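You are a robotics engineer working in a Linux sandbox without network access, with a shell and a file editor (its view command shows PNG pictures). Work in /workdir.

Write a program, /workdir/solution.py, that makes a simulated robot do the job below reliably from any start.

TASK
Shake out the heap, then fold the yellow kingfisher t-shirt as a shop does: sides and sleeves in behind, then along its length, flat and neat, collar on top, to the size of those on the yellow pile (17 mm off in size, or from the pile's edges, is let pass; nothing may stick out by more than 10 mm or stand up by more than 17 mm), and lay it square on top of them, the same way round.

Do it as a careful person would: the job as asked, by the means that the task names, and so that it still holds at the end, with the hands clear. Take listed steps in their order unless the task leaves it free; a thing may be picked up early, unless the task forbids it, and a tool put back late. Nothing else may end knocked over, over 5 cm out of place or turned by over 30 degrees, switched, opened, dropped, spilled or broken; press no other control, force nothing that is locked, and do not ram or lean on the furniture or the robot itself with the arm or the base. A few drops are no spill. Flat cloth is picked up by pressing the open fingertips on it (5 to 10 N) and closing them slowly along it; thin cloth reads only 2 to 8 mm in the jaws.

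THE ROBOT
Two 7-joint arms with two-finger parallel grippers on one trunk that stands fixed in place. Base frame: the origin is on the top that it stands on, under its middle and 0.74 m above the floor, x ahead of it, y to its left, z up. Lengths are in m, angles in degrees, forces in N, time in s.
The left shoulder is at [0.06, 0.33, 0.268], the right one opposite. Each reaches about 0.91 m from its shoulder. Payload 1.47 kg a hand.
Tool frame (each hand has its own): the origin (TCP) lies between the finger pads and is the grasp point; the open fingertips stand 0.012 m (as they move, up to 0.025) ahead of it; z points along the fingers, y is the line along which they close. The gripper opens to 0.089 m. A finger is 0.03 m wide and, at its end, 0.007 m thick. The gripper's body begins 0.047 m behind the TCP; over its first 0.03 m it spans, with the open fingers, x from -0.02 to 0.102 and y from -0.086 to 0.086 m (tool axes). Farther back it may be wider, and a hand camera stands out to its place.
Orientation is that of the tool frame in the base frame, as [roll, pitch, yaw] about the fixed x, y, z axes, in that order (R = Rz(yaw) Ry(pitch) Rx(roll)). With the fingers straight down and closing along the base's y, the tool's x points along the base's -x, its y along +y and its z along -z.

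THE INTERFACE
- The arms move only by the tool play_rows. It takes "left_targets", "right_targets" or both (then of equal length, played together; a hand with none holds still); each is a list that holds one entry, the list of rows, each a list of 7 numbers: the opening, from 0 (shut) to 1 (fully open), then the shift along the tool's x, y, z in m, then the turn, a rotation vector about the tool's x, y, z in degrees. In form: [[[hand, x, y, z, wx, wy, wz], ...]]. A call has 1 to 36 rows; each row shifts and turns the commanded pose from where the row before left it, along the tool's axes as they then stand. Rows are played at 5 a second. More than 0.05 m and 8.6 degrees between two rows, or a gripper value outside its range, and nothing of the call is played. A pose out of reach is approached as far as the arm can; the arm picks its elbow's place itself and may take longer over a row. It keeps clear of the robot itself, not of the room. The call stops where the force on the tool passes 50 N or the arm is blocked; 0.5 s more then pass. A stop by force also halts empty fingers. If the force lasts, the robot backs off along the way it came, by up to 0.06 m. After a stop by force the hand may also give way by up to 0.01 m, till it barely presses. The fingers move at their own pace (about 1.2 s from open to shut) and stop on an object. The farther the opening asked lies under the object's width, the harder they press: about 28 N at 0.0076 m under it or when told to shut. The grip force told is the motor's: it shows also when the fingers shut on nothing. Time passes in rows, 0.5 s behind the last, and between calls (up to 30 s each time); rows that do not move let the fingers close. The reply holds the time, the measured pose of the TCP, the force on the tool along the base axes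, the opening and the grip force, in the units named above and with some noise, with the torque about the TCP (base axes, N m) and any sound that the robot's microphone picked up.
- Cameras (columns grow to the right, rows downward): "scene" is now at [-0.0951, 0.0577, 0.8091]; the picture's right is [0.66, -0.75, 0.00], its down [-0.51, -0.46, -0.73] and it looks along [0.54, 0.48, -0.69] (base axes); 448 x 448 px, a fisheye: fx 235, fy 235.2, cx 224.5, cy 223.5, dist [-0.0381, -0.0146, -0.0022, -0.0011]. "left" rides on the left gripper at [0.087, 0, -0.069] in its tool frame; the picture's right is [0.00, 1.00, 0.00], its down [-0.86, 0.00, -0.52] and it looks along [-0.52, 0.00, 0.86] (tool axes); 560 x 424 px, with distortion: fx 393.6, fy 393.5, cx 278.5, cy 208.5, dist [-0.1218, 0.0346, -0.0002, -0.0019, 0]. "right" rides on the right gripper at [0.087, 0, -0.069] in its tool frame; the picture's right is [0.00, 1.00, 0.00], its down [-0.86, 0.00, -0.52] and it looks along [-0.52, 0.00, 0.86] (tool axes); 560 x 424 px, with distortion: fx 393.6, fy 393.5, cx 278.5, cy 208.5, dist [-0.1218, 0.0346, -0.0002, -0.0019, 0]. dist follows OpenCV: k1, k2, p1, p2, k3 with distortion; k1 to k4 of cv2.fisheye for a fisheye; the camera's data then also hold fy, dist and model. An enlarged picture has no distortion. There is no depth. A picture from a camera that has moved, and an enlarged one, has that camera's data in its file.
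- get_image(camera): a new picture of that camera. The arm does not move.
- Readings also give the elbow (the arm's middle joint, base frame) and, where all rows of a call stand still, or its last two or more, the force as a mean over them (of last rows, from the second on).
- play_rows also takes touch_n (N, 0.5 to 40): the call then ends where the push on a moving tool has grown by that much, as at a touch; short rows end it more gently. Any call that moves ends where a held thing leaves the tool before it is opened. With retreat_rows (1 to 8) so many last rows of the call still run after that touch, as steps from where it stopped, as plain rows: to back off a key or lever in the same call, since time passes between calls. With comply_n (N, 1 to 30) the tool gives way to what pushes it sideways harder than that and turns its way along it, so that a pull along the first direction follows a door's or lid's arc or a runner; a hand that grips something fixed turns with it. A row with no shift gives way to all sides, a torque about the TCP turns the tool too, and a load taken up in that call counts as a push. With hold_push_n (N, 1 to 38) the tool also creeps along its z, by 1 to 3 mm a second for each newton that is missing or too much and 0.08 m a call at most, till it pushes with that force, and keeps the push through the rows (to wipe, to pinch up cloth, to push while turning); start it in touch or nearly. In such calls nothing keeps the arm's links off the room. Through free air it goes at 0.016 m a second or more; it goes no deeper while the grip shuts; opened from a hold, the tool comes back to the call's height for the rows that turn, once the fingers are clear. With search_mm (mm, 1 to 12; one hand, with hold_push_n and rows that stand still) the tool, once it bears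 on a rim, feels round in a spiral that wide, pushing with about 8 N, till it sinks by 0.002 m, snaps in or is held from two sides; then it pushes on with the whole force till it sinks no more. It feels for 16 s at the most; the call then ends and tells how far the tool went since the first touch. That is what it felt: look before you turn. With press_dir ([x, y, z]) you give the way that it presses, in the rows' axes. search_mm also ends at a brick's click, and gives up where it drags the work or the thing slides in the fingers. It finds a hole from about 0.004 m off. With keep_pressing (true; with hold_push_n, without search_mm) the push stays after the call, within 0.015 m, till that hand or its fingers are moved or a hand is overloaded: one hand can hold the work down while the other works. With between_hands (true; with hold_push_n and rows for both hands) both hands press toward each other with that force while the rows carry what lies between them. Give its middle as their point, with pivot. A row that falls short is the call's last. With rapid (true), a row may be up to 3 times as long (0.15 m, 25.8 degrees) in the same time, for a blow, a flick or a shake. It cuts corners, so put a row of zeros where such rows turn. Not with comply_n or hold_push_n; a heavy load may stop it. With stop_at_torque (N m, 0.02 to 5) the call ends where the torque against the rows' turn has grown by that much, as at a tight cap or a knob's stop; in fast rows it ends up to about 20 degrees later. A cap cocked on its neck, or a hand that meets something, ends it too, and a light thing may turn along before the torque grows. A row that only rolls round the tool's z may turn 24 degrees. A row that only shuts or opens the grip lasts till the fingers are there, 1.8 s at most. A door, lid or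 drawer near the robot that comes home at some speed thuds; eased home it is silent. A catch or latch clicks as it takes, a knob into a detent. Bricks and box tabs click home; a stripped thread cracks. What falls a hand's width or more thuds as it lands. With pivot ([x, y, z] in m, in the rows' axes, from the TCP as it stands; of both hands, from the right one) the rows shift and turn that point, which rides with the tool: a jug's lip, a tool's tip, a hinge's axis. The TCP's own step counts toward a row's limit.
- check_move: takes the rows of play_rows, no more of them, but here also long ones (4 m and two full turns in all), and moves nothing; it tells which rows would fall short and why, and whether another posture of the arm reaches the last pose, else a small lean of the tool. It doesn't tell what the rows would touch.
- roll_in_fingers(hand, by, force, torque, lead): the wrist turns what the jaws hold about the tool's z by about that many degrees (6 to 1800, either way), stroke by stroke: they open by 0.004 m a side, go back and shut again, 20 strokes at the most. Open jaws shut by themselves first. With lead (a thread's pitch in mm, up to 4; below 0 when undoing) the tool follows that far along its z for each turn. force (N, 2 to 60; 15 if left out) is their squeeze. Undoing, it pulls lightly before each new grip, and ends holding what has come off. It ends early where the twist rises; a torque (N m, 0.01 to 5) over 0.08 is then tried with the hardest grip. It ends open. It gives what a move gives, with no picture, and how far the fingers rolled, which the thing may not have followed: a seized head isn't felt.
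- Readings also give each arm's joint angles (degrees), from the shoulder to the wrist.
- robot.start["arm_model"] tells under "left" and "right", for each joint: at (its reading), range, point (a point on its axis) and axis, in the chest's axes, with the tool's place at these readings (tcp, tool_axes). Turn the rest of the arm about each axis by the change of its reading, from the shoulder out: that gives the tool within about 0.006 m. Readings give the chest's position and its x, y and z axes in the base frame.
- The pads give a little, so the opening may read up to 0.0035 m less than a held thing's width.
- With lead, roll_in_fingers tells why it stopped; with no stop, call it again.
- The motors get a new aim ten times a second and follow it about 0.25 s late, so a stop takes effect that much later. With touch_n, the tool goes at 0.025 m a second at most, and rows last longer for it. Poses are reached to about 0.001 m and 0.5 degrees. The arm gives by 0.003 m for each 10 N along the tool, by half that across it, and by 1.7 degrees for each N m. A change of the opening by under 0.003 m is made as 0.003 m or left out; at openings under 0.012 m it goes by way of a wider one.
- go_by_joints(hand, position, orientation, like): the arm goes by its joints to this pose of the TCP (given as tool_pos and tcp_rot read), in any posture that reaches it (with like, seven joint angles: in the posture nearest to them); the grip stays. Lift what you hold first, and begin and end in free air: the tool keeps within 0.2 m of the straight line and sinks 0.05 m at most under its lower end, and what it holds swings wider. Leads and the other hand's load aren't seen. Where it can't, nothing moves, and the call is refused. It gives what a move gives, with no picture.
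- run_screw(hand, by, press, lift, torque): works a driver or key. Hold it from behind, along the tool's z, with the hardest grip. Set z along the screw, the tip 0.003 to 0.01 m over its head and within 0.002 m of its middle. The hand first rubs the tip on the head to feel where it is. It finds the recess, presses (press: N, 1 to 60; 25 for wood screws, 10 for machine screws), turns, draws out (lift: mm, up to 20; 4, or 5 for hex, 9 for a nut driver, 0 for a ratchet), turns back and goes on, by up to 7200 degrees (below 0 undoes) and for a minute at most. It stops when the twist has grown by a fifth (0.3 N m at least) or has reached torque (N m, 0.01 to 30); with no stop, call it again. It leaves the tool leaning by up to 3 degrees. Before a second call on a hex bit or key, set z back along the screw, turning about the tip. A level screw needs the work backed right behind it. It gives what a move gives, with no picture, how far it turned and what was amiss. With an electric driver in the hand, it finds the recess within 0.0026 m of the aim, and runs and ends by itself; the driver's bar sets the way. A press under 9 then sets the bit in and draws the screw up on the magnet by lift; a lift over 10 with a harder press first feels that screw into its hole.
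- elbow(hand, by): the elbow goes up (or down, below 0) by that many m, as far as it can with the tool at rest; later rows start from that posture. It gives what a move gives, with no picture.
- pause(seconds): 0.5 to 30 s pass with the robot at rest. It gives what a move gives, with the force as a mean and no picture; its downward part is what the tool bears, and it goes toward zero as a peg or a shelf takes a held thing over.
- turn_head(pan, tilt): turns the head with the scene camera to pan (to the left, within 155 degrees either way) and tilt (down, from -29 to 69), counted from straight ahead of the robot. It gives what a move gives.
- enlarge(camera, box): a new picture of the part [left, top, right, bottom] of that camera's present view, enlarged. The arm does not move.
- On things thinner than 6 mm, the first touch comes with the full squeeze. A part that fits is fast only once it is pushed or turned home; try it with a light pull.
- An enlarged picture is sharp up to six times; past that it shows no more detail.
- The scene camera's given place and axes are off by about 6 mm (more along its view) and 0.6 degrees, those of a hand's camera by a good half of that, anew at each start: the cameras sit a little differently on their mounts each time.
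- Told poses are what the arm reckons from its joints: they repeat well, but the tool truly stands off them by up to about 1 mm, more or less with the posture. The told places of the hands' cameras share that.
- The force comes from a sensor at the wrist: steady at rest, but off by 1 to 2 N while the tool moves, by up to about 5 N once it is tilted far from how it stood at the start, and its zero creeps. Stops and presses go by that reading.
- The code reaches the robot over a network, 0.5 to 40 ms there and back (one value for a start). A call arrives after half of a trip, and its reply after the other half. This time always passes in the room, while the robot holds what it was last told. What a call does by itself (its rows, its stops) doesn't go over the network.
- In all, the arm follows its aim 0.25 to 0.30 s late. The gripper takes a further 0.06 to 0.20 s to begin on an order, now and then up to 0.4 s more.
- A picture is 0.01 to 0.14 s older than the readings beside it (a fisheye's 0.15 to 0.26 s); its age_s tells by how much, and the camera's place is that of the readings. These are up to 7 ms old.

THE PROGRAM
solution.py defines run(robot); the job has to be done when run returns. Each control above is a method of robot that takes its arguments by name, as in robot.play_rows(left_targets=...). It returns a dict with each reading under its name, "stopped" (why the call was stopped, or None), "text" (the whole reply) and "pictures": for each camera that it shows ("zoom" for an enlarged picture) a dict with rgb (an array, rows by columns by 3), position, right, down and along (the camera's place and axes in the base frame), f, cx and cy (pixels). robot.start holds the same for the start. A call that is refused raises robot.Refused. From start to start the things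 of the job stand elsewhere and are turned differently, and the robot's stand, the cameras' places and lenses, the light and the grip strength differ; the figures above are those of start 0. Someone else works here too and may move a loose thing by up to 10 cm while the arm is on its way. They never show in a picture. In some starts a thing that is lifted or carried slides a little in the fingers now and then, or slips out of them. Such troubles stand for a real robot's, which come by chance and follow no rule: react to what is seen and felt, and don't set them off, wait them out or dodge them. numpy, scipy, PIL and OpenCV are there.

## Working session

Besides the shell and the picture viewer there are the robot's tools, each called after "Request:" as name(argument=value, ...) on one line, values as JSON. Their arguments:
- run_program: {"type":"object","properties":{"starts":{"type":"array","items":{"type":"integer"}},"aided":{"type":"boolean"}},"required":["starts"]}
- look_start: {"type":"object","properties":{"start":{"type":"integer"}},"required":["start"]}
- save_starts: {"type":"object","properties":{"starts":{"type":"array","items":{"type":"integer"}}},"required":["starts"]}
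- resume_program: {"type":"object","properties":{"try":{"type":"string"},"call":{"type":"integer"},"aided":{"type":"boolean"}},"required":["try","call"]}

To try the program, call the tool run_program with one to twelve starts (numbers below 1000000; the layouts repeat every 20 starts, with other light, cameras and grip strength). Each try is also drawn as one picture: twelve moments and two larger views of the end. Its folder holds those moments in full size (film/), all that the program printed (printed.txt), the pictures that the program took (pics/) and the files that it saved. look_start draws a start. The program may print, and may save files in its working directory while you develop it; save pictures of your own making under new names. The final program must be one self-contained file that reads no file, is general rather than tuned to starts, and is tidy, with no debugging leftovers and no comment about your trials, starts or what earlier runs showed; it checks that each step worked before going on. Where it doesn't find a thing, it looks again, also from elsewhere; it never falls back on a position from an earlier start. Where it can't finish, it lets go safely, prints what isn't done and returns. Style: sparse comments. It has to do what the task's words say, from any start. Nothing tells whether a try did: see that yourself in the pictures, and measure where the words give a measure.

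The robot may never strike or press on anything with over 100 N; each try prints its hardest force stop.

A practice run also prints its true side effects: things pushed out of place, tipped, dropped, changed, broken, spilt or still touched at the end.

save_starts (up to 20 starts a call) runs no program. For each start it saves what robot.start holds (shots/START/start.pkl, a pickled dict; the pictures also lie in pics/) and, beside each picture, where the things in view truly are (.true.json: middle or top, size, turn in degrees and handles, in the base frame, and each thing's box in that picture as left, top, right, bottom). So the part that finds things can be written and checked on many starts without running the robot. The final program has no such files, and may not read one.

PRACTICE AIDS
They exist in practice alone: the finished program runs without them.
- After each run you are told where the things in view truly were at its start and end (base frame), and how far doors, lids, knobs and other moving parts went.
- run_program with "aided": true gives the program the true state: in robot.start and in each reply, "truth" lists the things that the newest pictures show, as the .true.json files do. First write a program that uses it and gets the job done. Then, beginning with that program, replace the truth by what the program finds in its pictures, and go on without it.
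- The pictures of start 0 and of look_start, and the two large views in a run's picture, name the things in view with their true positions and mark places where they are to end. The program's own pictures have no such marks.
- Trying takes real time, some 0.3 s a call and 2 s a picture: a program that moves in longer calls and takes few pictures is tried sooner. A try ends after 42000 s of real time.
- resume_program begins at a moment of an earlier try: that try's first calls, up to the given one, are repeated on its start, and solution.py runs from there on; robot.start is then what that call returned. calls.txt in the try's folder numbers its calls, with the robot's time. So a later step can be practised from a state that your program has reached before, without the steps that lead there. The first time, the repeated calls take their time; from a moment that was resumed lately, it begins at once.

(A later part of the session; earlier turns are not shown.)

```bash
cd /workdir && ls -la . dev runs && cat dev/base.py
```

```text
.:
total 56
drwxr-xr-x  9 agent agent  4096 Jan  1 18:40 .
drwxr-xr-x 22 root  root   4096 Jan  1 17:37 ..
drwxr-xr-x  2 agent agent  4096 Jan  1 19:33 __pycache__
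drwxr-xr-x  2 agent agent  4096 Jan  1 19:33 dev
drwxr-xr-x  2 agent agent  4096 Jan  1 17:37 pics
drwxr-xr-x 12 agent agent  4096 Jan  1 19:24 runs
drwxr-xr-x 22 agent agent  4096 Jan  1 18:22 shots
-rw-r--r--  1 agent agent 15837 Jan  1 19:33 solution.py
drwxr-xr-x  3 agent agent  4096 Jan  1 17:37 start0
drwxr-xr-x  2 agent agent  4096 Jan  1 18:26 tmp

dev:
total 68
drwxr-xr-x 2 agent agent 4096 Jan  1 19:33 .
drwxr-xr-x 9 agent agent 4096 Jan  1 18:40 ..
-rw-r--r-- 1 agent agent 3540 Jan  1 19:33 arm.py
-rw-r--r-- 1 agent agent 7828 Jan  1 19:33 base.py
-rw-r--r-- 1 agent agent 3070 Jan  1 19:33 dbg.py
-rw-r--r-- 1 agent agent  807 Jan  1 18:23 e1.py
-rw-r--r-- 1 agent agent 2887 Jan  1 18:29 e2.py
-rw-r--r-- 1 agent agent 1455 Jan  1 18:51 e3.py
-rw-r--r-- 1 agent agent 1041 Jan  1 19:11 e4.py
-rw-r--r-- 1 agent agent 3720 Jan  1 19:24 e5.py
-rw-r--r-- 1 agent agent  282 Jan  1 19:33 fake.py
-rw-r--r-- 1 agent agent 1307 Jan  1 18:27 kin.py
-rwxr-xr-x 1 agent agent  128 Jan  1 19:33 mk.sh
-rw-r--r-- 1 agent agent  975 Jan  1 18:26 mont.py
-rw-r--r-- 1 agent agent 1399 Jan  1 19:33 stage.py
-rw-r--r-- 1 agent agent 1484 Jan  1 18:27 tools.py

runs:
total 48
drwxr-xr-x 12 agent agent 4096 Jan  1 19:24 .
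drwxr-xr-x  9 agent agent 4096 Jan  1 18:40 ..
drwxr-xr-x  3 agent agent 4096 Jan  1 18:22 002_start1
drwxr-xr-x  4 agent agent 4096 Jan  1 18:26 003_start1
drwxr-xr-x  4 agent agent 4096 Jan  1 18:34 004_start0
drwxr-xr-x  4 agent agent 4096 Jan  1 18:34 004_start1
drwxr-xr-x  4 agent agent 4096 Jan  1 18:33 004_start2
drwxr-xr-x  4 agent agent 4096 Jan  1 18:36 004_start4
drwxr-xr-x  4 agent agent 4096 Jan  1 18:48 005_start0
drwxr-xr-x  4 agent agent 4096 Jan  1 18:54 006_start0
drwxr-xr-x  4 agent agent 4096 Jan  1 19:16 007_start0
drwxr-xr-x  4 agent agent 4096 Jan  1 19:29 008_start0
import math
import numpy as np
import cv2
from scipy.spatial.transform import Rotation as Rot, Slerp

HANDS = ("left", "right")
SIDE = {"left": 1, "right": -1}
SHOULDER = {"left": np.array([0.06, 0.33]), "right": np.array([0.06, -0.33])}
WALL_X = -0.12
TIP = 0.025
DOWN = np.diag([-1.0, 1.0, -1.0])


def rz(deg):
    return Rot.from_euler("z", deg, degrees=True).as_matrix()


def about(axis, deg):
    axis = np.asarray(axis, float)
    return Rot.from_rotvec(axis / np.linalg.norm(axis) * math.radians(deg)).as_matrix()


def frame(yaw, lean_x=0.0, lean_y=0.0):
    """Tool axes: fingers down and turned by yaw, then swung toward +x and +y by the leans."""
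    return Rot.from_rotvec([lean_y, -lean_x, 0], degrees=True).as_matrix() @ rz(yaw) @ DOWN


def unit(deg):
    return np.array([math.cos(math.radians(deg)), math.sin(math.radians(deg))])


def heading(v):
    return math.degrees(math.atan2(v[1], v[0]))


def nearest(angle, to, period=360.0):
    return angle + period * round((to - angle) / period)


class Cam:
    def __init__(self, pic):
        self.rgb = np.asarray(pic["rgb"])
        self.pos = np.array(pic["position"], float)
        u, _, vt = np.linalg.svd(np.array([pic["right"], pic["down"], pic["along"]], float))
        self.R = u @ vt
        self.f = np.array([pic["f"], pic.get("fy", pic["f"])], float)
        self.c = np.array([pic["cx"], pic["cy"]], float)
        self.model = pic.get("model")
        self.dist = np.array(pic.get("dist", [0] * 5), float)

    def project(self, pts):
        q = (np.asarray(pts, float) - self.pos) @ self.R.T
        k = self.dist
        z = np.maximum(q[..., 2], 1e-6)
        x, y = q[..., 0] / z, q[..., 1] / z
        r2 = x * x + y * y
        if self.model == "fisheye":
            r = np.sqrt(r2) + 1e-12
            t = np.arctan(r)
            s = t * (1 + k[0] * t**2 + k[1] * t**4 + k[2] * t**6 + k[3] * t**8) / r
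            u, v = x * s, y * s
        else:
            r2 = np.minimum(r2, 2.0)
            s = 1 + k[0] * r2 + k[1] * r2**2 + k[4] * r2**3
            u = x * s + 2 * k[2] * x * y + k[3] * (r2 + 2 * x * x)
            v = y * s + k[2] * (r2 + 2 * y * y) + 2 * k[3] * x * y
        return np.stack([u, v], -1) * self.f + self.c

    def rays(self, px):
        px = np.asarray(px, float).reshape(-1, 1, 2)
        K = np.array([[self.f[0], 0, self.c[0]], [0, self.f[1], self.c[1]], [0, 0, 1]])
        if self.model == "fisheye":
            n = cv2.fisheye.undistortPoints(px, K, self.dist[:4])
        else:
            n = cv2.undistortPointsIter(px, K, self.dist, None, None, (3, 20, 1e-9))
        d = np.c_[n.reshape(-1, 2), np.ones(len(px))] @ self.R
        return d / np.linalg.norm(d, axis=1, keepdims=True)

    def on_plane(self, px, z=0.0):
        d = self.rays(px)
        return self.pos + d * ((z - self.pos[2]) / d[:, 2])[:, None]


class Bot:
    """A hand's pose is [x, y, z, yaw, lean_x, lean_y, grip]; its yaw runs on without wrapping."""

    def __init__(self, robot):
        self.robot = robot
        self.last = dict(robot.start)
        chest = np.array(self.last["chest position"], float)
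        self.arms = {h: Arm(h, self.last.get("arm_model", MODEL)[h], chest) for h in HANDS}
        self.grip = {}
        for h in HANDS:
            g = self.opening(h) / 0.0887
            self.grip[h] = min(g, 1.0) if g > 0.2 else 0.0

    def pos(self, h):
        return np.array(self.last[h + "_tool_pos"], float)

    def rot(self, h):
        return Rot.from_euler("xyz", self.last[h + "_tcp_rot"], degrees=True).as_matrix()

    def force(self, h):
        return np.array(self.last[h + "_ft_force"], float)

    def opening(self, h):
        return float(self.last[h + "_opening"])

    def pose(self, h):
        p, r = self.pos(h), self.rot(h)
        z = r[:, 2]
        lean = z[:2] / max(np.hypot(z[0], z[1]), 1e-9) * math.degrees(math.acos(np.clip(-z[2], -1, 1)))
        yaw = heading(-((frame(0, *lean) @ DOWN).T @ r[:, 0]))
        mid = heading(p[:2] - SHOULDER[h]) + 180 + SIDE[h] * self.last[h + "_joint angles"][6]
        return np.array([*p, nearest(yaw, mid), *lean, self.grip[h]])

    def take(self, reply):
        self.last.update(reply)
        return reply

    def play(self, paths, **opts):
        """paths: hand -> poses, one a row."""
        n = max(map(len, paths.values()))
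        paths = {h: [self.pose(h), *p] + [p[-1]] * (n - len(p)) for h, p in paths.items()}
        for i in range(0, n, 36):
            args = {}
            for h, path in paths.items():
                rows = []
                for a, b in zip(path[i:i + 36], path[i + 1:i + 37]):
                    r = frame(*a[3:6])
                    turn = Rot.from_matrix(r.T @ frame(*b[3:6])).as_rotvec(degrees=True)
                    rows.append([float(v) for v in (np.clip(b[6], 0, 1), *r.T @ (b[:3] - a[:3]), *turn)])
                args[h + "_targets"] = [rows]
                self.grip[h] = rows[-1][0]
            reply = self.take(self.robot.play_rows(**args, **opts))
            if reply["stopped"]:
                break
        return reply

    def route(self, goals, step=0.048, turn=8.2, start=None):
        """Rows through the goals (hand -> pose or list of poses; nan keeps a value), the hands in step."""
        goals = {h: np.atleast_2d(np.array(g, float)) for h, g in goals.items()}
        now = start or {h: self.pose(h) for h in goals}
        paths = {h: [] for h in goals}
        for k in range(max(map(len, goals.values()))):
            nxt, n = {}, 1
            for h, g in goals.items():
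                g = g[min(k, len(g) - 1)]
                nxt[h] = np.where(np.isnan(g), now[h], g)
                d = nxt[h] - now[h]
                swing = math.hypot(abs(d[3]) + 0.3 * np.hypot(d[4], d[5]) * (abs(d[3]) > 5), np.hypot(d[4], d[5]))
                n = max(n, math.ceil(np.linalg.norm(d[:3]) / step), math.ceil(swing / turn))
            for h in goals:
                paths[h] += [now[h] + (nxt[h] - now[h]) * t / n for t in range(1, n + 1)]
            now = nxt
        return paths

    def go(self, goals, step=0.048, turn=8.2, wait=0, **opts):
        paths = self.route(goals, step, turn)
        return self.play({h: p + [p[-1]] * wait for h, p in paths.items()}, **opts)

    def jump(self, h, pose, q):
        angles = Rot.from_matrix(frame(*pose[3:6])).as_euler("xyz", degrees=True)
        return self.take(self.robot.go_by_joints(hand=h, position=pose[:3].tolist(), orientation=angles.tolist(),
                                                 like=np.asarray(q, float).tolist()))

    def plan(self, goals, flips=(0, 180)):
        goals = {h: np.array(g, float) for h, g in goals.items()}
        rows = self.route(goals, 0.04, 10, start={h: g[0] for h, g in goals.items()})
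        rows = {h: [goals[h][0]] + r for h, r in rows.items()}
        return choose_postures(self.arms, rows, flips)

    def stage(self, goals, flips=(0, 180)):
        """Goes to the first of the goals in postures that suit them all."""
        choice, room = self.plan(goals, flips)
        log("stage room %.3f" % room, {h: (q.round().tolist(), t) for h, (q, t) in choice.items()})
        for h, (q, turn) in choice.items():
            self.jump(h, np.array(goals[h][0]) + np.eye(7)[3] * turn, q)
        return room

    def park(self):
        for h in HANDS:
            self.jump(h, P([0.40, 0.47 * SIDE[h]], 0.3, 180, (0, 0)), [-22, -20, 0, 125, 0, 75, -22])

    def look(self, name):
        return Cam(self.robot.get_image(camera=name)["pictures"][name])

    def zoom(self, name, box):
        return Cam(self.robot.enlarge(camera=name, box=[int(b) for b in box])["pictures"]["zoom"])


def P(xy=(np.nan, np.nan), z=np.nan, yaw=np.nan, lean=(np.nan, np.nan), grip=np.nan):
    return np.array([xy[0], xy[1], z, yaw, lean[0], lean[1], grip], float)
```

```bash
cd /workdir && cat dev/arm.py dev/stage.py dev/dbg.py dev/mk.sh dev/fake.py dev/tools.py dev/mont.py | cut -c1-260
```

```text
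class Arm:
    """Kinematics of one arm, for many postures at once."""

    RADII = np.array([.07, .07, .06, .06, .06, .055, .05, .05, .05, .05, .05, .05, .05, .045, .03, .025])

    def __init__(self, hand, model, chest):
        self.hand = hand
        self.at = np.array(model["at"], float)
        self.range = np.array(model["range"], float)
        self.point = np.array(model["point"], float) + chest
        self.axis = np.array(model["axis"], float)
        self.axis /= np.linalg.norm(self.axis, axis=1, keepdims=True)
        self.tcp = np.array(model["tcp"], float) + chest
        self.tool = np.array(model["tool_axes"], float).T

    def forward(self, q):
        n = len(q)
        turns = Rot.from_rotvec((np.radians(q - self.at)[..., None] * self.axis).reshape(-1, 3))
        turns = turns.as_matrix().reshape(n, 7, 3, 3)
        r, t = np.tile(np.eye(3), (n, 1, 1)), np.zeros((n, 3))
        points, axes = [], []
        for i in range(7):
            points.append(r @ self.point[i] + t)
            axes.append(r @ self.axis[i])
            r = r @ turns[:, i]
            t = points[-1] - r @ self.point[i]
        return r @ self.tcp + t, r @ self.tool, np.stack(points, 1), np.stack(axes, 1)

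    def toward(self, q, pos, rot, steps, free=1.0):
        for _ in range(steps):
            p, r, points, axes = self.forward(q)
            err = np.c_[pos - p, Rot.from_matrix(rot @ r.transpose(0, 2, 1)).as_rotvec()]
            jt = np.concatenate([np.cross(axes, p[:, None] - points), axes], 2) * np.reshape(free, (-1, 1))
            dq = (jt @ np.linalg.solve(jt.transpose(0, 2, 1) @ jt + 1e-5 * np.eye(6), err[..., None]))[..., 0]
            q = q + np.degrees(dq / np.maximum(1, np.abs(dq).max(1, keepdims=True) / 0.3))
        return q, np.linalg.norm(err[:, :3], axis=1) + 0.2 * np.linalg.norm(err[:, 3:], axis=1)

    def postures(self, pose, yaws, twists):
        s, az = SIDE[self.hand], heading(pose[:2] - SHOULDER[self.hand])
        q = np.array([[-s * az - t, -10, t, 125, 0, 60, s * (y - az - 180)] for y, t in zip(yaws, twists)])
        rot = np.array([frame(y, *pose[4:6]) for y in yaws])
        return self.toward(q, pose[:3], rot, 25, [1, 1, 0, 1, 1, 1, 1])[0]

    def balls(self, q):
        p, r, j, _ = self.forward(q)
        z = r[:, :, 2]
        upper = [j[:, 1] + t * (j[:, 3] - j[:, 1]) for t in (0, .33, .66, 1)]
        fore = [j[:, 3] + t * (j[:, 5] - j[:, 3]) for t in (.25, .5, .75, 1)]
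        hand = [p - d * z for d in (.27, .23, .19, .15, .11, .07, .02)]
        return np.stack(upper + fore + hand + [p + r @ [.087, 0, -.069]], 1)

    def follow(self, q, rows, flips):
        """Least room (m) that each posture has left along the rows, and where its links pass."""
        room, track = np.full(len(q), 1.0), []
        spin = np.array([rz(-f) for f in flips])
        for row in rows:
            q, miss = self.toward(q, row[:3], frame(*row[3:6]) @ spin, 3)
            c = self.balls(q)
            joints = np.minimum(q - self.range[:, 0], self.range[:, 1] - q).min(1)
            base = np.linalg.norm(c[:, 8:, :2] - SHOULDER[self.hand], axis=2) - self.RADII[8:] - 0.07
            room = np.min([
                room, 0.1 - 10 * miss, 0.002 * (joints - 4), 0.003 * (q[:, 3] - 22), 0.003 * (np.abs(q[:, 5]) - 6),
                c[:, 3, 0] - WALL_X, c[:, 3, 2] - 0.3, c[:, -1, 2] - 0.02, base.min(1),
                (np.linalg.norm(c[:, 2:, :2], axis=2) - self.RADII[2:]).min(1) - 0.04], 0)
            track.append(c)
        return room, np.stack(track, 1)


def choose_postures(arms, rows, flips):
    """Start posture and half turn of the wrist for each hand that leave most room along the rows."""
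    options = {}
    for h, path in rows.items():
        mid = heading(path[0][:2] - SHOULDER[h]) + 180
        turns = sorted({nearest(path[0][3] + f, mid) - path[0][3] for f in flips})
        turn, twist = np.array([(f, t) for f in turns for t in (-50, -25, 0, 25, 50, 75)], float).T
        q = arms[h].postures(path[0], path[0][3] + turn, twist)
        room, track = arms[h].follow(q, path, turn)
        options[h] = (q, turn, room, track, 1e-4 * np.abs(twist - 10) + 3e-5 * np.abs(q[:, 6]))
    if len(rows) == 1:
        (h, (q, turn, room, _, cost)), = options.items()
        i = int(np.argmax(np.minimum(room, 0.04) - cost))
        return {h: (q[i], turn[i])}, room[i]
    a, b = options["left"], options["right"]
    room = np.minimum(a[2][:, None], b[2][None])
    for i in range(len(a[0])):
        gap = np.linalg.norm(a[3][i][None, :, :, None] - b[3][:, :, None], axis=-1) - Arm.RADII[:, None] - Arm.RADII
        room[i] = np.minimum(room[i], gap.min((1, 2, 3)))
    each = np.minimum(a[2], 0.04)[:, None] + np.minimum(b[2], 0.04)[None]
    i, j = np.unravel_index(np.argmax(np.minimum(room, 0.03) + 0.5 * each - a[4][:, None] - b[4][None]), room.shape)
    return {"left": (a[0][i], a[1][i]), "right": (b[0][j], b[1][j])}, room[i, j]

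import time as _time, pickle as _pickle
_T0 = _time.time()
_STARTS = {0: [0.5007, -0.003, 0.3144], 1: [0.4618, -0.0264, 0.3261], 2: [0.4627, 0.0064, 0.3609], 3: [0.3878, -0.0519, 0.3375], 4: [0.4627, -0.0102, 0.3358], 5: [0.3859, -0.066, 0.3247], 6: [0.4627, -0.0012, 0.3509], 7: [0.3903, -0.0321, 0.3118], 8: [0.3898, 
_print = print
def log(*a):
    with open("log.txt", "a") as f:
        _print(*a, file=f)
def which(robot):
    p = np.array(robot.start["right_tool_pos"])
    return min(_STARTS, key=lambda i: np.linalg.norm(p - _STARTS[i]))
def truth(b):
    for t in (b.last.get("truth") or []):
        if "kingfisher" in t.get("name", ""):
            return t
def show(b, tag="", q=False):
    r = b.last
    log("##", tag, "t=%.1f real=%d" % (r["clock"], _time.time() - _T0), "stop=%s" % r.get("stopped") if r.get("stopped") else "")
    for h in HANDS:
        p = b.pose(h)
        log("   ", h[0], r[h + "_tool_pos"], p[3:6].round().tolist(), "F", r[h + "_ft_force"], "op", r[h + "_opening"], r[h+"_grasp_force"], "elb", r[h+"_elbow"][0], r[h + "_joint angles"] if q else "")
    t = truth(b)
    if t: log("    T", t.get("own_corners"), "neck", t.get("neck"), "open", t.get("lies_open"), "top", t.get("top_z"))
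MODEL = {'left': {'at': [48.9, -33.88, -26.42, 123.46, -14.38, 87.72, -152.88], 'range': [[-175.0, 175.0], [-116.0, 118.0], [-175.0, 175.0], [-3.0, 181.0], [-175.0, 175.0], [-95.0, 178.0], [-175.0, 175.0]], 'point': [[0.06, 0.33, 0.0], [0.06, 0.33, 0.0], [-0.0
#!/bin/sh
cd /workdir; cat dev/base.py dev/arm.py dev/stage.py dev/dbg.py "$@" > solution.py; python3 -m py_compile solution.py
import pickle, importlib.util, sys
def sol():
    sp=importlib.util.spec_from_file_location('sol','/workdir/solution.py'); m=importlib.util.module_from_spec(sp); sp.loader.exec_module(m); m.log=print; return m
class R:
    start=pickle.load(open('/workdir/shots/1/start.pkl','rb'))
import sys, json, glob, os, pickle
sys.path.insert(0,'/workdir/dev')
from base import *
from mont import mont
def load(path):
    path=path[:-4] if path.endswith('.png') else path
    d=json.load(open(path+'.json')); d['rgb']=cv2.imread(path+'.png')[:,:,::-1].copy(); return Cam(d)
def ortho(cam,z=0.0,x=(0.0,0.6),y=(-0.45,0.6),res=0.001,grid=True):
    xs=np.arange(x[1],x[0],-res); ys=np.arange(y[1],y[0],-res)
    X,Y=np.meshgrid(xs,ys,indexing='ij'); uv=cam.project(np.stack([X,Y,np.full_like(X,z)],-1)).astype(np.float32)
    im=cv2.remap(cam.rgb[:,:,::-1].copy(),uv[...,0],uv[...,1],cv2.INTER_CUBIC)
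    if grid:
        ov=im.copy()
        for gx in np.arange(np.ceil(x[0]*20)/20,x[1],0.05):
            r=int(round((x[1]-gx)/res)); cv2.line(ov,(0,r),(im.shape[1],r),(255,255,255),1); cv2.putText(im,'%.2f'%gx,(0,r-2),0,0.35,(255,255,255),1); cv2.putText(ov,'%.2f'%gx,(0,r-2),0,0.35,(255,255,255),1)
        for gy in np.arange(np.ceil(y[0]*20)/20,y[1],0.05):
            c=int(round((y[1]-gy)/res)); cv2.line(ov,(c,0),(c,im.shape[0]),(255,255,255),1); cv2.putText(im,'%.2f'%gy,(c+1,im.shape[0]-3),0,0.35,(255,255,255),1); cv2.putText(ov,'%.2f'%gy,(c+1,im.shape[0]-3),0,0.35,(255,255,255),1)
        im=cv2.addWeighted(im,0.8,ov,0.2,0)
    return im
def dot(im,p,x=(0.0,0.6),y=(-0.45,0.6),res=0.001,col=(0,0,255),txt=None):
    c=(int(round((y[1]-p[1])/res)),int(round((x[1]-p[0])/res))); cv2.circle(im,c,3,col,-1)
    if txt: cv2.putText(im,txt,(c[0]+4,c[1]-4),0,0.45,col,1)
import sys, cv2, numpy as np, glob, os
def mont(files, out, cols=3, w=560, h=424):
    ims=[]
    for f in files:
        im=cv2.imread(f) if isinstance(f,str) else f
        s=min(w/im.shape[1],h/im.shape[0]); im=cv2.resize(im,None,fx=s,fy=s,interpolation=cv2.INTER_AREA if s<1 else cv2.INTER_CUBIC)
        c=np.zeros((h,w,3),np.uint8); c[:im.shape[0],:im.shape[1]]=im[:h,:w]
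        if isinstance(f,str):
            p=f.split('/'); lab=(p[-3][-11:]+' ' if len(p)>2 and p[-2] in('pics','film') else (p[-2][-11:]+' ' if len(p)>1 else ''))+p[-1][:-4]
            cv2.putText(c,lab,(3,13),0,0.42,(0,0,0),3); cv2.putText(c,lab,(3,13),0,0.42,(255,255,255),1)
        ims.append(c)
    while len(ims)%cols: ims.append(np.zeros((h,w,3),np.uint8))
    cv2.imwrite(out,np.vstack([np.hstack(ims[i:i+cols]) for i in range(0,len(ims),cols)]),[cv2.IMWRITE_JPEG_QUALITY,90])
if __name__=="__main__":
    cols,w,h=map(int,sys.argv[1:4]); mont(sys.argv[4:],'/workdir/tmp/m.jpg',cols,w,h)
```

```bash
cd /workdir && cat dev/e2.py dev/e3.py dev/e5.py
```

```text
def home(b):
    for h in HANDS:
        s = SIDE[h]
        b.take(b.robot.go_by_joints(hand=h, position=[0.42, 0.42 * s, 0.3], orientation=[180, 0, 0], like=[-14, -21, 0, 126, 0, 75, -14]))

def run(robot):
    b = Bot(robot); k = which(robot)
    robot.turn_head(pan=0, tilt=62)
    home(b); show(b, "home", True)
    b.zoom("scene", [104, 84, 344, 324])
    near = np.array([0.203, 0.032]) if k in (1, 4) else np.array([0.193, 0.028])
    far = np.array([0.386, 0.150]) if k in (1, 4) else np.array([0.377, 0.148])
    g = 0.35
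    yr, yl = {1: (135, 225), 4: (135, 225), 0: (135, 225), 2: (135,225)}[k]
    b.go({"right": P(near, 0.14, yr, grip=g), "left": P(far, 0.2, yl, grip=g)}); show(b, "above", True)
    b.go({"right": P(near, 0.04), "left": P(far, 0.04)}); show(b, "low")
    b.look("left"); b.look("right")
    if k in (1, 0):
        for h in HANDS:
            b.go({h: P(z=0.015)}, touch_n=4); show(b, "touch " + h)
        b.go({h: P() for h in HANDS}, wait=1); show(b, "still")
        b.play({h: [b.pose(h) * [1,1,1,1,1,1,0] + [0,0,0,0,0,0,x] for x in np.r_[np.linspace(g, 0, 6), 0]] for h in HANDS}, hold_push_n=7); show(b, "shut")
    else:
        b.go({h: P(z=0.0245) for h in HANDS}, step=0.008); show(b, "pressed")
        b.play({h: [b.pose(h) * [1,1,1,1,1,1,0] + [0,0,0,0,0,0,x] for x in np.r_[np.linspace(g, 0, 6), 0]] for h in HANDS}); show(b, "shut")
    b.look("left"); b.look("right")
    b.go({"right": [P(z=0.12), P([0.42, -0.20], 0.5, 90)], "left": [P(z=0.12), P([0.42, 0.20], 0.5, 270)]}); show(b, "lifted", True)
    b.zoom("scene", [104, 24, 344, 264])
    for y in (0.225, 0.24, 0.25, 0.26, 0.27, 0.28):
        b.go({h: P([0.42, y * SIDE[h]]) for h in HANDS}); show(b, "stretch")
        if b.force("right")[1] - b.force("left")[1] > 3: break
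    b.zoom("scene", [104, 24, 344, 264]); b.look("left")
    y = b.pos("left")[1] - 0.005
    if k in (1, 2):
        b.go({h: [P([0.66, y * SIDE[h]], 0.36, lean=(20, 0)), P([0.66, y * SIDE[h] - 0.03], 0.12), P([0.50, y * SIDE[h] - 0.05], 0.09, lean=(0, 0))] for h in HANDS}); show(b, "edge")
        b.zoom("scene", [104, 84, 344, 324])
        b.go({"left": P([0.2, y - 0.05], 0.06, lean=(0, 20)), "right": P([0.2, -y - 0.05], 0.06, lean=(-20, 0))}); show(b, "dragged", True)
    else:
        rows = {h: [P([0.42, y * SIDE[h]], z) for z in (0.38, 0.5, 0.5, 0.38, 0.5, 0.5)] for h in HANDS}
        b.go(rows, step=0.13, rapid=True); show(b, "shaken")
        b.zoom("scene", [104, 24, 344, 264])
        b.go({h: [P([0.25, y * SIDE[h] - 0.04], 0.5), P([0.25, y * SIDE[h] - 0.04], 0.36), P([0.52, y * SIDE[h] - 0.04], 0.04)] for h in HANDS}); show(b, "laid", True)
    b.zoom("scene", [104, 84, 344, 324])
    b.go({h: P(grip=0.4) for h in HANDS}, wait=2)
    b.go({h: [P(z=0.15), P([0.42, 0.45 * SIDE[h]], 0.3, lean=(0, 0))] for h in HANDS}); show(b, "off")
    b.zoom("scene", [104, 84, 344, 324])

def shut(b, hands, **kw):
    return b.go({h: P(grip=0) for h in hands}, **kw)

def run(robot):
    b = Bot(robot); show(b, "start", True)
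    t = truth(b); c = np.array(t["own_corners"])[:2, :2]; c = c[np.argsort(c[:, 1])]
    R, L = c[0] + [0.022, 0.005], c[1] + [0.015, -0.022]
    b.go({"right": [P(R, 0.15, 90, (0, 0), 0.4), P(z=0.045)], "left": [P(L, 0.15, 180, (0, 0), 0.4), P(z=0.045)]}); show(b, "above", True)
    b.go({h: P(z=0.0255) for h in HANDS}, step=0.008); show(b, "pressed")
    b.look("left"); b.look("right")
    shut(b, HANDS); show(b, "shut")
    b.look("left"); b.look("right")
    w = (L[1] - R[1]) / 2 + 0.01
    b.go({h: [P(z=0.1), P([0.45, -0.03 + SIDE[h] * w], 0.52, lean=(10, 0))] for h in HANDS}); show(b, "lifted")
    b.zoom("scene", [144, 34, 304, 194])
    b.go({h: [P([0.62, -0.03 + SIDE[h] * w], 0.42, lean=(25, 0)), P([0.62, -0.03 + SIDE[h] * w], 0.2, lean=(10, 0)), P([0.5, -0.03 + SIDE[h] * w], 0.07, lean=(0, 0))] for h in HANDS}); show(b, "edge")
    b.go({"left": P([0.125, -0.03 + w], 0.04, lean=(0, 20)), "right": P([0.125, -0.03 - w], 0.04, lean=(0, -30))}); show(b, "dragged", True)
    b.go({h: P(grip=0.4) for h in HANDS})
    b.look("left"); b.look("right")
    b.go({h: [P(z=0.15), P([0.42, 0.45 * SIDE[h]], 0.3, lean=(0, 0))] for h in HANDS}); show(b, "off")
    b.zoom("scene", [124, 134, 334, 344])
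    b.go({"right": P([0.25, -0.03], 0.52, 180, (31, 0), 1)}); b.look("right"); show(b, "look", True)

O, A = np.array([0.098, -0.0155]), -4.1
U, V = unit(A), unit(A + 90)
def S(u, v): return O + u * U + v * V

def pinch(b, spots, g=0.4):
    """spots: hand -> (centre, yaw, shift while closing)"""
    b.go({h: [P(c, 0.12, yaw, (0, 0), g), P(z=0.045)] for h, (c, yaw, d) in spots.items()}); show(b, "above", True)
    b.go({h: P(c, z=0.0255) for h, (c, yaw, d) in spots.items()}, step=0.008); show(b, "pressed")
    n = 8
    b.play({h: [np.r_[b.pose(h)[:2] + d * t, b.pose(h)[2] + 0.00001 * t, b.pose(h)[3:6], g * (1 - t)] for t in np.r_[np.arange(1, n + 1) / n, 1]] for h, (c, yaw, d) in spots.items()}); show(b, "shut")

def away(b):
    b.go({h: [P(z=0.14), P([0.36, 0.12 * SIDE[h]], 0.25, lean=(0, 0)), P([0.42, 0.40 * SIDE[h]], 0.3, 180)] for h in HANDS}); show(b, "away", True)

def run(robot):
    b = Bot(robot); show(b, "start", True)
    b.go({"left": [P([0.22, 0.10], 0.09, lean=(0, 5)), P([0.33, 0.15], 0.15, lean=(0, 0))], "right": [P([0.22, -0.14], 0.09, lean=(0, -8)), P([0.36, -0.2], 0.15, 180, lean=(0, 0))]}); show(b, "off", True)
    F = 0.0945
    # right side, closing across
    s = -1
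    b.go({"left": P([0.25, -0.05], 0.15), "right": P([0.45, -0.25], 0.15)})
    pinch(b, {"left": (S(0.03, s * 0.139), 180 + A, -s * V * 0.0155), "right": (S(0.33, s * 0.177), 180 + A, -s * V * 0.0155)}, 0.35)
    b.look("left"); b.look("right")
    paths = {}
    for h, u, m in (("left", 0.03, 0.1235), ("right", 0.33, 0.1615)):
        r = m - F
        rows = []
        for t in np.arange(1, 11) / 10:
            a = math.pi * t; lean = 40 * t
            tip = np.r_[S(u, s * (F + r * math.cos(a) - 0.003 * t)), 0.003 + 0.9 * r * math.sin(a) + 0.022 * min(1, 2 * t)]
            ln = s * V * lean
            p = tip - 0.025 * frame(180, *ln)[:, 2]
            rows.append(np.r_[p, 180 + A, ln, 0])
        paths[h] = rows
    b.play(paths); show(b, "folded")
    b.look("left"); b.look("right")
    b.go({h: P(b.pos(h)[:2] - s * V * 0.002, grip=0.4) for h in HANDS}, wait=2); show(b, "opened")
    b.look("left"); b.look("right")
    b.go({h: P(b.pos(h)[:2] - s * V * 0.05, b.pos(h)[2] + 0.02) for h in HANDS}, step=0.015)
    b.look("left"); b.look("right")
    b.go({"left": [P(z=0.14, lean=(0, 0)), P([0.3, 0.1], 0.2), P([0.42, 0.42], 0.3)], "right": [P(z=0.14, lean=(0, 0)), P([0.42, -0.2], 0.2), P([0.26, -0.03], 0.52, 180, (31, 0), 1)]}); show(b, "look", True)
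    b.look("right")
    # left side, closing along
    s = 1
    b.go({"right": P([0.25, 0.0], 0.2, 270, (0, 0)), "left": P([0.45, 0.25], 0.2, 270)})
    pinch(b, {"right": (S(0.035, s * 0.146), 270 + A, U * 0.0155), "left": (S(0.335, s * 0.178), 270 + A, -U * 0.0155)}, 0.35)
    b.look("left"); b.look("right")
    paths = {}
    for h, u, m in (("right", 0.05, 0.146), ("left", 0.32, 0.178)):
        r = m - F
        rows = []
        for t in np.arange(1, 11) / 10:
            a = math.pi * t; lean = 60 * t
            tip = np.r_[S(u, s * (F + r * math.cos(a) + 0.01 * t)), 0.003 + 0.9 * r * math.sin(a) + 0.028 * min(1, 2 * t)]
            ln = s * V * lean
            p = tip - 0.025 * frame(180, *ln)[:, 2]
            rows.append(np.r_[p, 270 + A, ln, 0])
        paths[h] = rows
    b.play(paths); show(b, "folded", True)
    b.look("left"); b.look("right")
    b.go({h: P(b.pos(h)[:2] - s * V * 0.002, grip=0.4) for h in HANDS}, wait=2); show(b, "opened")
    b.go({h: P(b.pos(h)[:2] - s * V * 0.05, b.pos(h)[2] + 0.02) for h in HANDS}, step=0.015)
    b.look("left"); b.look("right")
    b.go({"left": [P(z=0.14, lean=(0, 0)), P([0.42, 0.25], 0.2), P([0.42, 0.42], 0.3, 180)], "right": [P(z=0.14, lean=(0, 0)), P([0.25, -0.03], 0.2), P([0.26, -0.03], 0.52, 180, (31, 0), 1)]}); show(b, "look", True)
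    b.look("right")
```

```bash
cd /workdir && ls runs/006_start0 runs/006_start0/pics runs/008_start0/pics runs/004_start0/pics runs/004_start1/pics; tail -12 runs/006_start0/calls.txt | cut -c1-200; cat shots/0/pics/*scene*.true.json | head -c 3500; nproc; free -g
```

```text
runs/004_start0/pics:
000_left.json
000_left.png
000_right.json
000_right.png
000_scene.json
000_scene.png
005_zoom.json
005_zoom.png
009_left.json
009_left.png
010_right.json
010_right.png
017_left.json
017_left.png
018_right.json
018_right.png
020_zoom.json
020_zoom.png
024_zoom.json
024_zoom.png
025_left.json
025_left.png
027_zoom.json
027_zoom.png
030_zoom.json
030_zoom.png
034_zoom.json
034_zoom.png

runs/004_start1/pics:
000_left.json
000_left.png
000_right.json
000_right.png
000_scene.json
000_scene.png
005_zoom.json
005_zoom.png
008_left.json
008_left.png
009_right.json
009_right.png
016_left.json
016_left.png
017_right.json
017_right.png
019_zoom.json
019_zoom.png
023_zoom.json
023_zoom.png
024_left.json
024_left.png
026_zoom.json
026_zoom.png
029_zoom.json
029_zoom.png
033_zoom.json
033_zoom.png

runs/006_start0:
calls.txt
film
film.png
log.txt
pics
printed.txt
solution.py

runs/006_start0/pics:
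036_zoom.json
036_zoom.png
039_left.json
039_left.png
040_right.json
040_right.png
043_left.json
043_left.png
044_right.json
044_right.png
046_zoom.json
046_zoom.png
052_left.json
052_left.png
053_right.json
053_right.png
055_zoom.json
055_zoom.png
057_right.json
057_right.png

runs/008_start0/pics:
059_right.json
059_right.png
067_left.json
067_left.png
068_right.json
068_right.png
070_left.json
070_left.png
071_right.json
071_right.png
073_left.json
073_left.png
074_right.json
074_right.png
077_left.json
077_left.png
078_right.json
078_right.png
081_right.json
081_right.png
087_left.json
087_left.png
088_right.json
088_right.png
091_left.json
091_left.png
092_right.json
092_right.png
095_left.json
095_left.png
096_right.json
096_right.png
099_right.json
099_right.png
34 52.1 s get_image
35 55.4 s play_rows
36 55.4 s enlarge
37 58.7 s play_rows
38 61.6 s play_rows
39 64.0 s play_rows
40 64.0 s get_image
41 64.0 s get_image
42 64.7 s play_rows
43 64.7 s enlarge
44 65.9 s play_rows
45 65.9 s get_image
{"time_s": 0.0, "things": [{"name": "yellow kingfisher t-shirt", "centre": [0.281, 0.093, 0.032], "corners": [[0.398, 0.14, 0.008], [0.325, 0.191, 0.002], [0.181, 0.022, 0.004], [0.23, -0.008, 0.004]], "top_z": 0.111, "own_corners": [[0.285, 0.014, 0.001], [0.276, 0.086, 0.001], [0.379, 0.142, 0.001], [0.204, 0.038, 0.001]], "lies_open": 0.21, "neck": [0.303, 0.177, 0.005], "box": [262, 292, 313, 357]}, {"name": "folded yellow t-shirt", "centre": [0.368, 0.393, 0.043], "size": [0.189, 0.229, 0.021], "yaw": 86.0, "tilt": 0, "foot_top_z": [0.033, 0.054], "box": [237, 237, 270, 274]}, {"name": "folded yellow t-shirt", "centre": [0.358, 0.394, 0.022], "size": [0.189, 0.229, 0.021], "yaw": 84.0, "tilt": 0, "foot_top_z": [0.01, 0.034], "box": [254, 261, 269, 279]}, {"name": "shirt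 ware board", "centre": [0.363, 0.389, 0.006], "size": [0.27, 0.32, 0.012], "yaw": 85.0, "tilt": 0, "foot_top_z": [0.0, 0.012], "box": [228, 232, 287, 314]}]}2
               total        used        free      shared  buff/cache   available
Mem:               3           0           3           0           0           3
Swap:              0           0           0
```

View /workdir/start0/pics/000_scene.png

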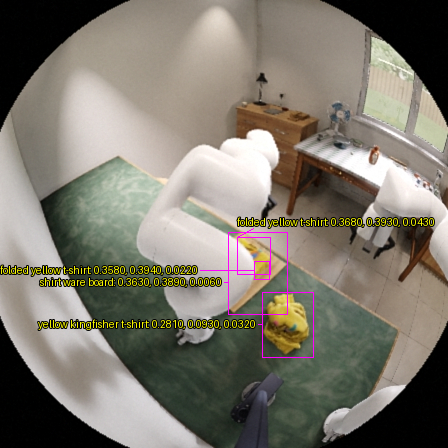

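```bash
cd /workdir && python3 dev/mont.py 3 560 448 runs/004_start0/pics/027_zoom.png runs/004_start0/pics/034_zoom.png runs/004_start1/pics/033_zoom.png runs/006_start0/pics/057_right.png runs/008_start0/pics/081_right.png runs/008_start0/pics/099_right.png
```

```text
(no output)
```

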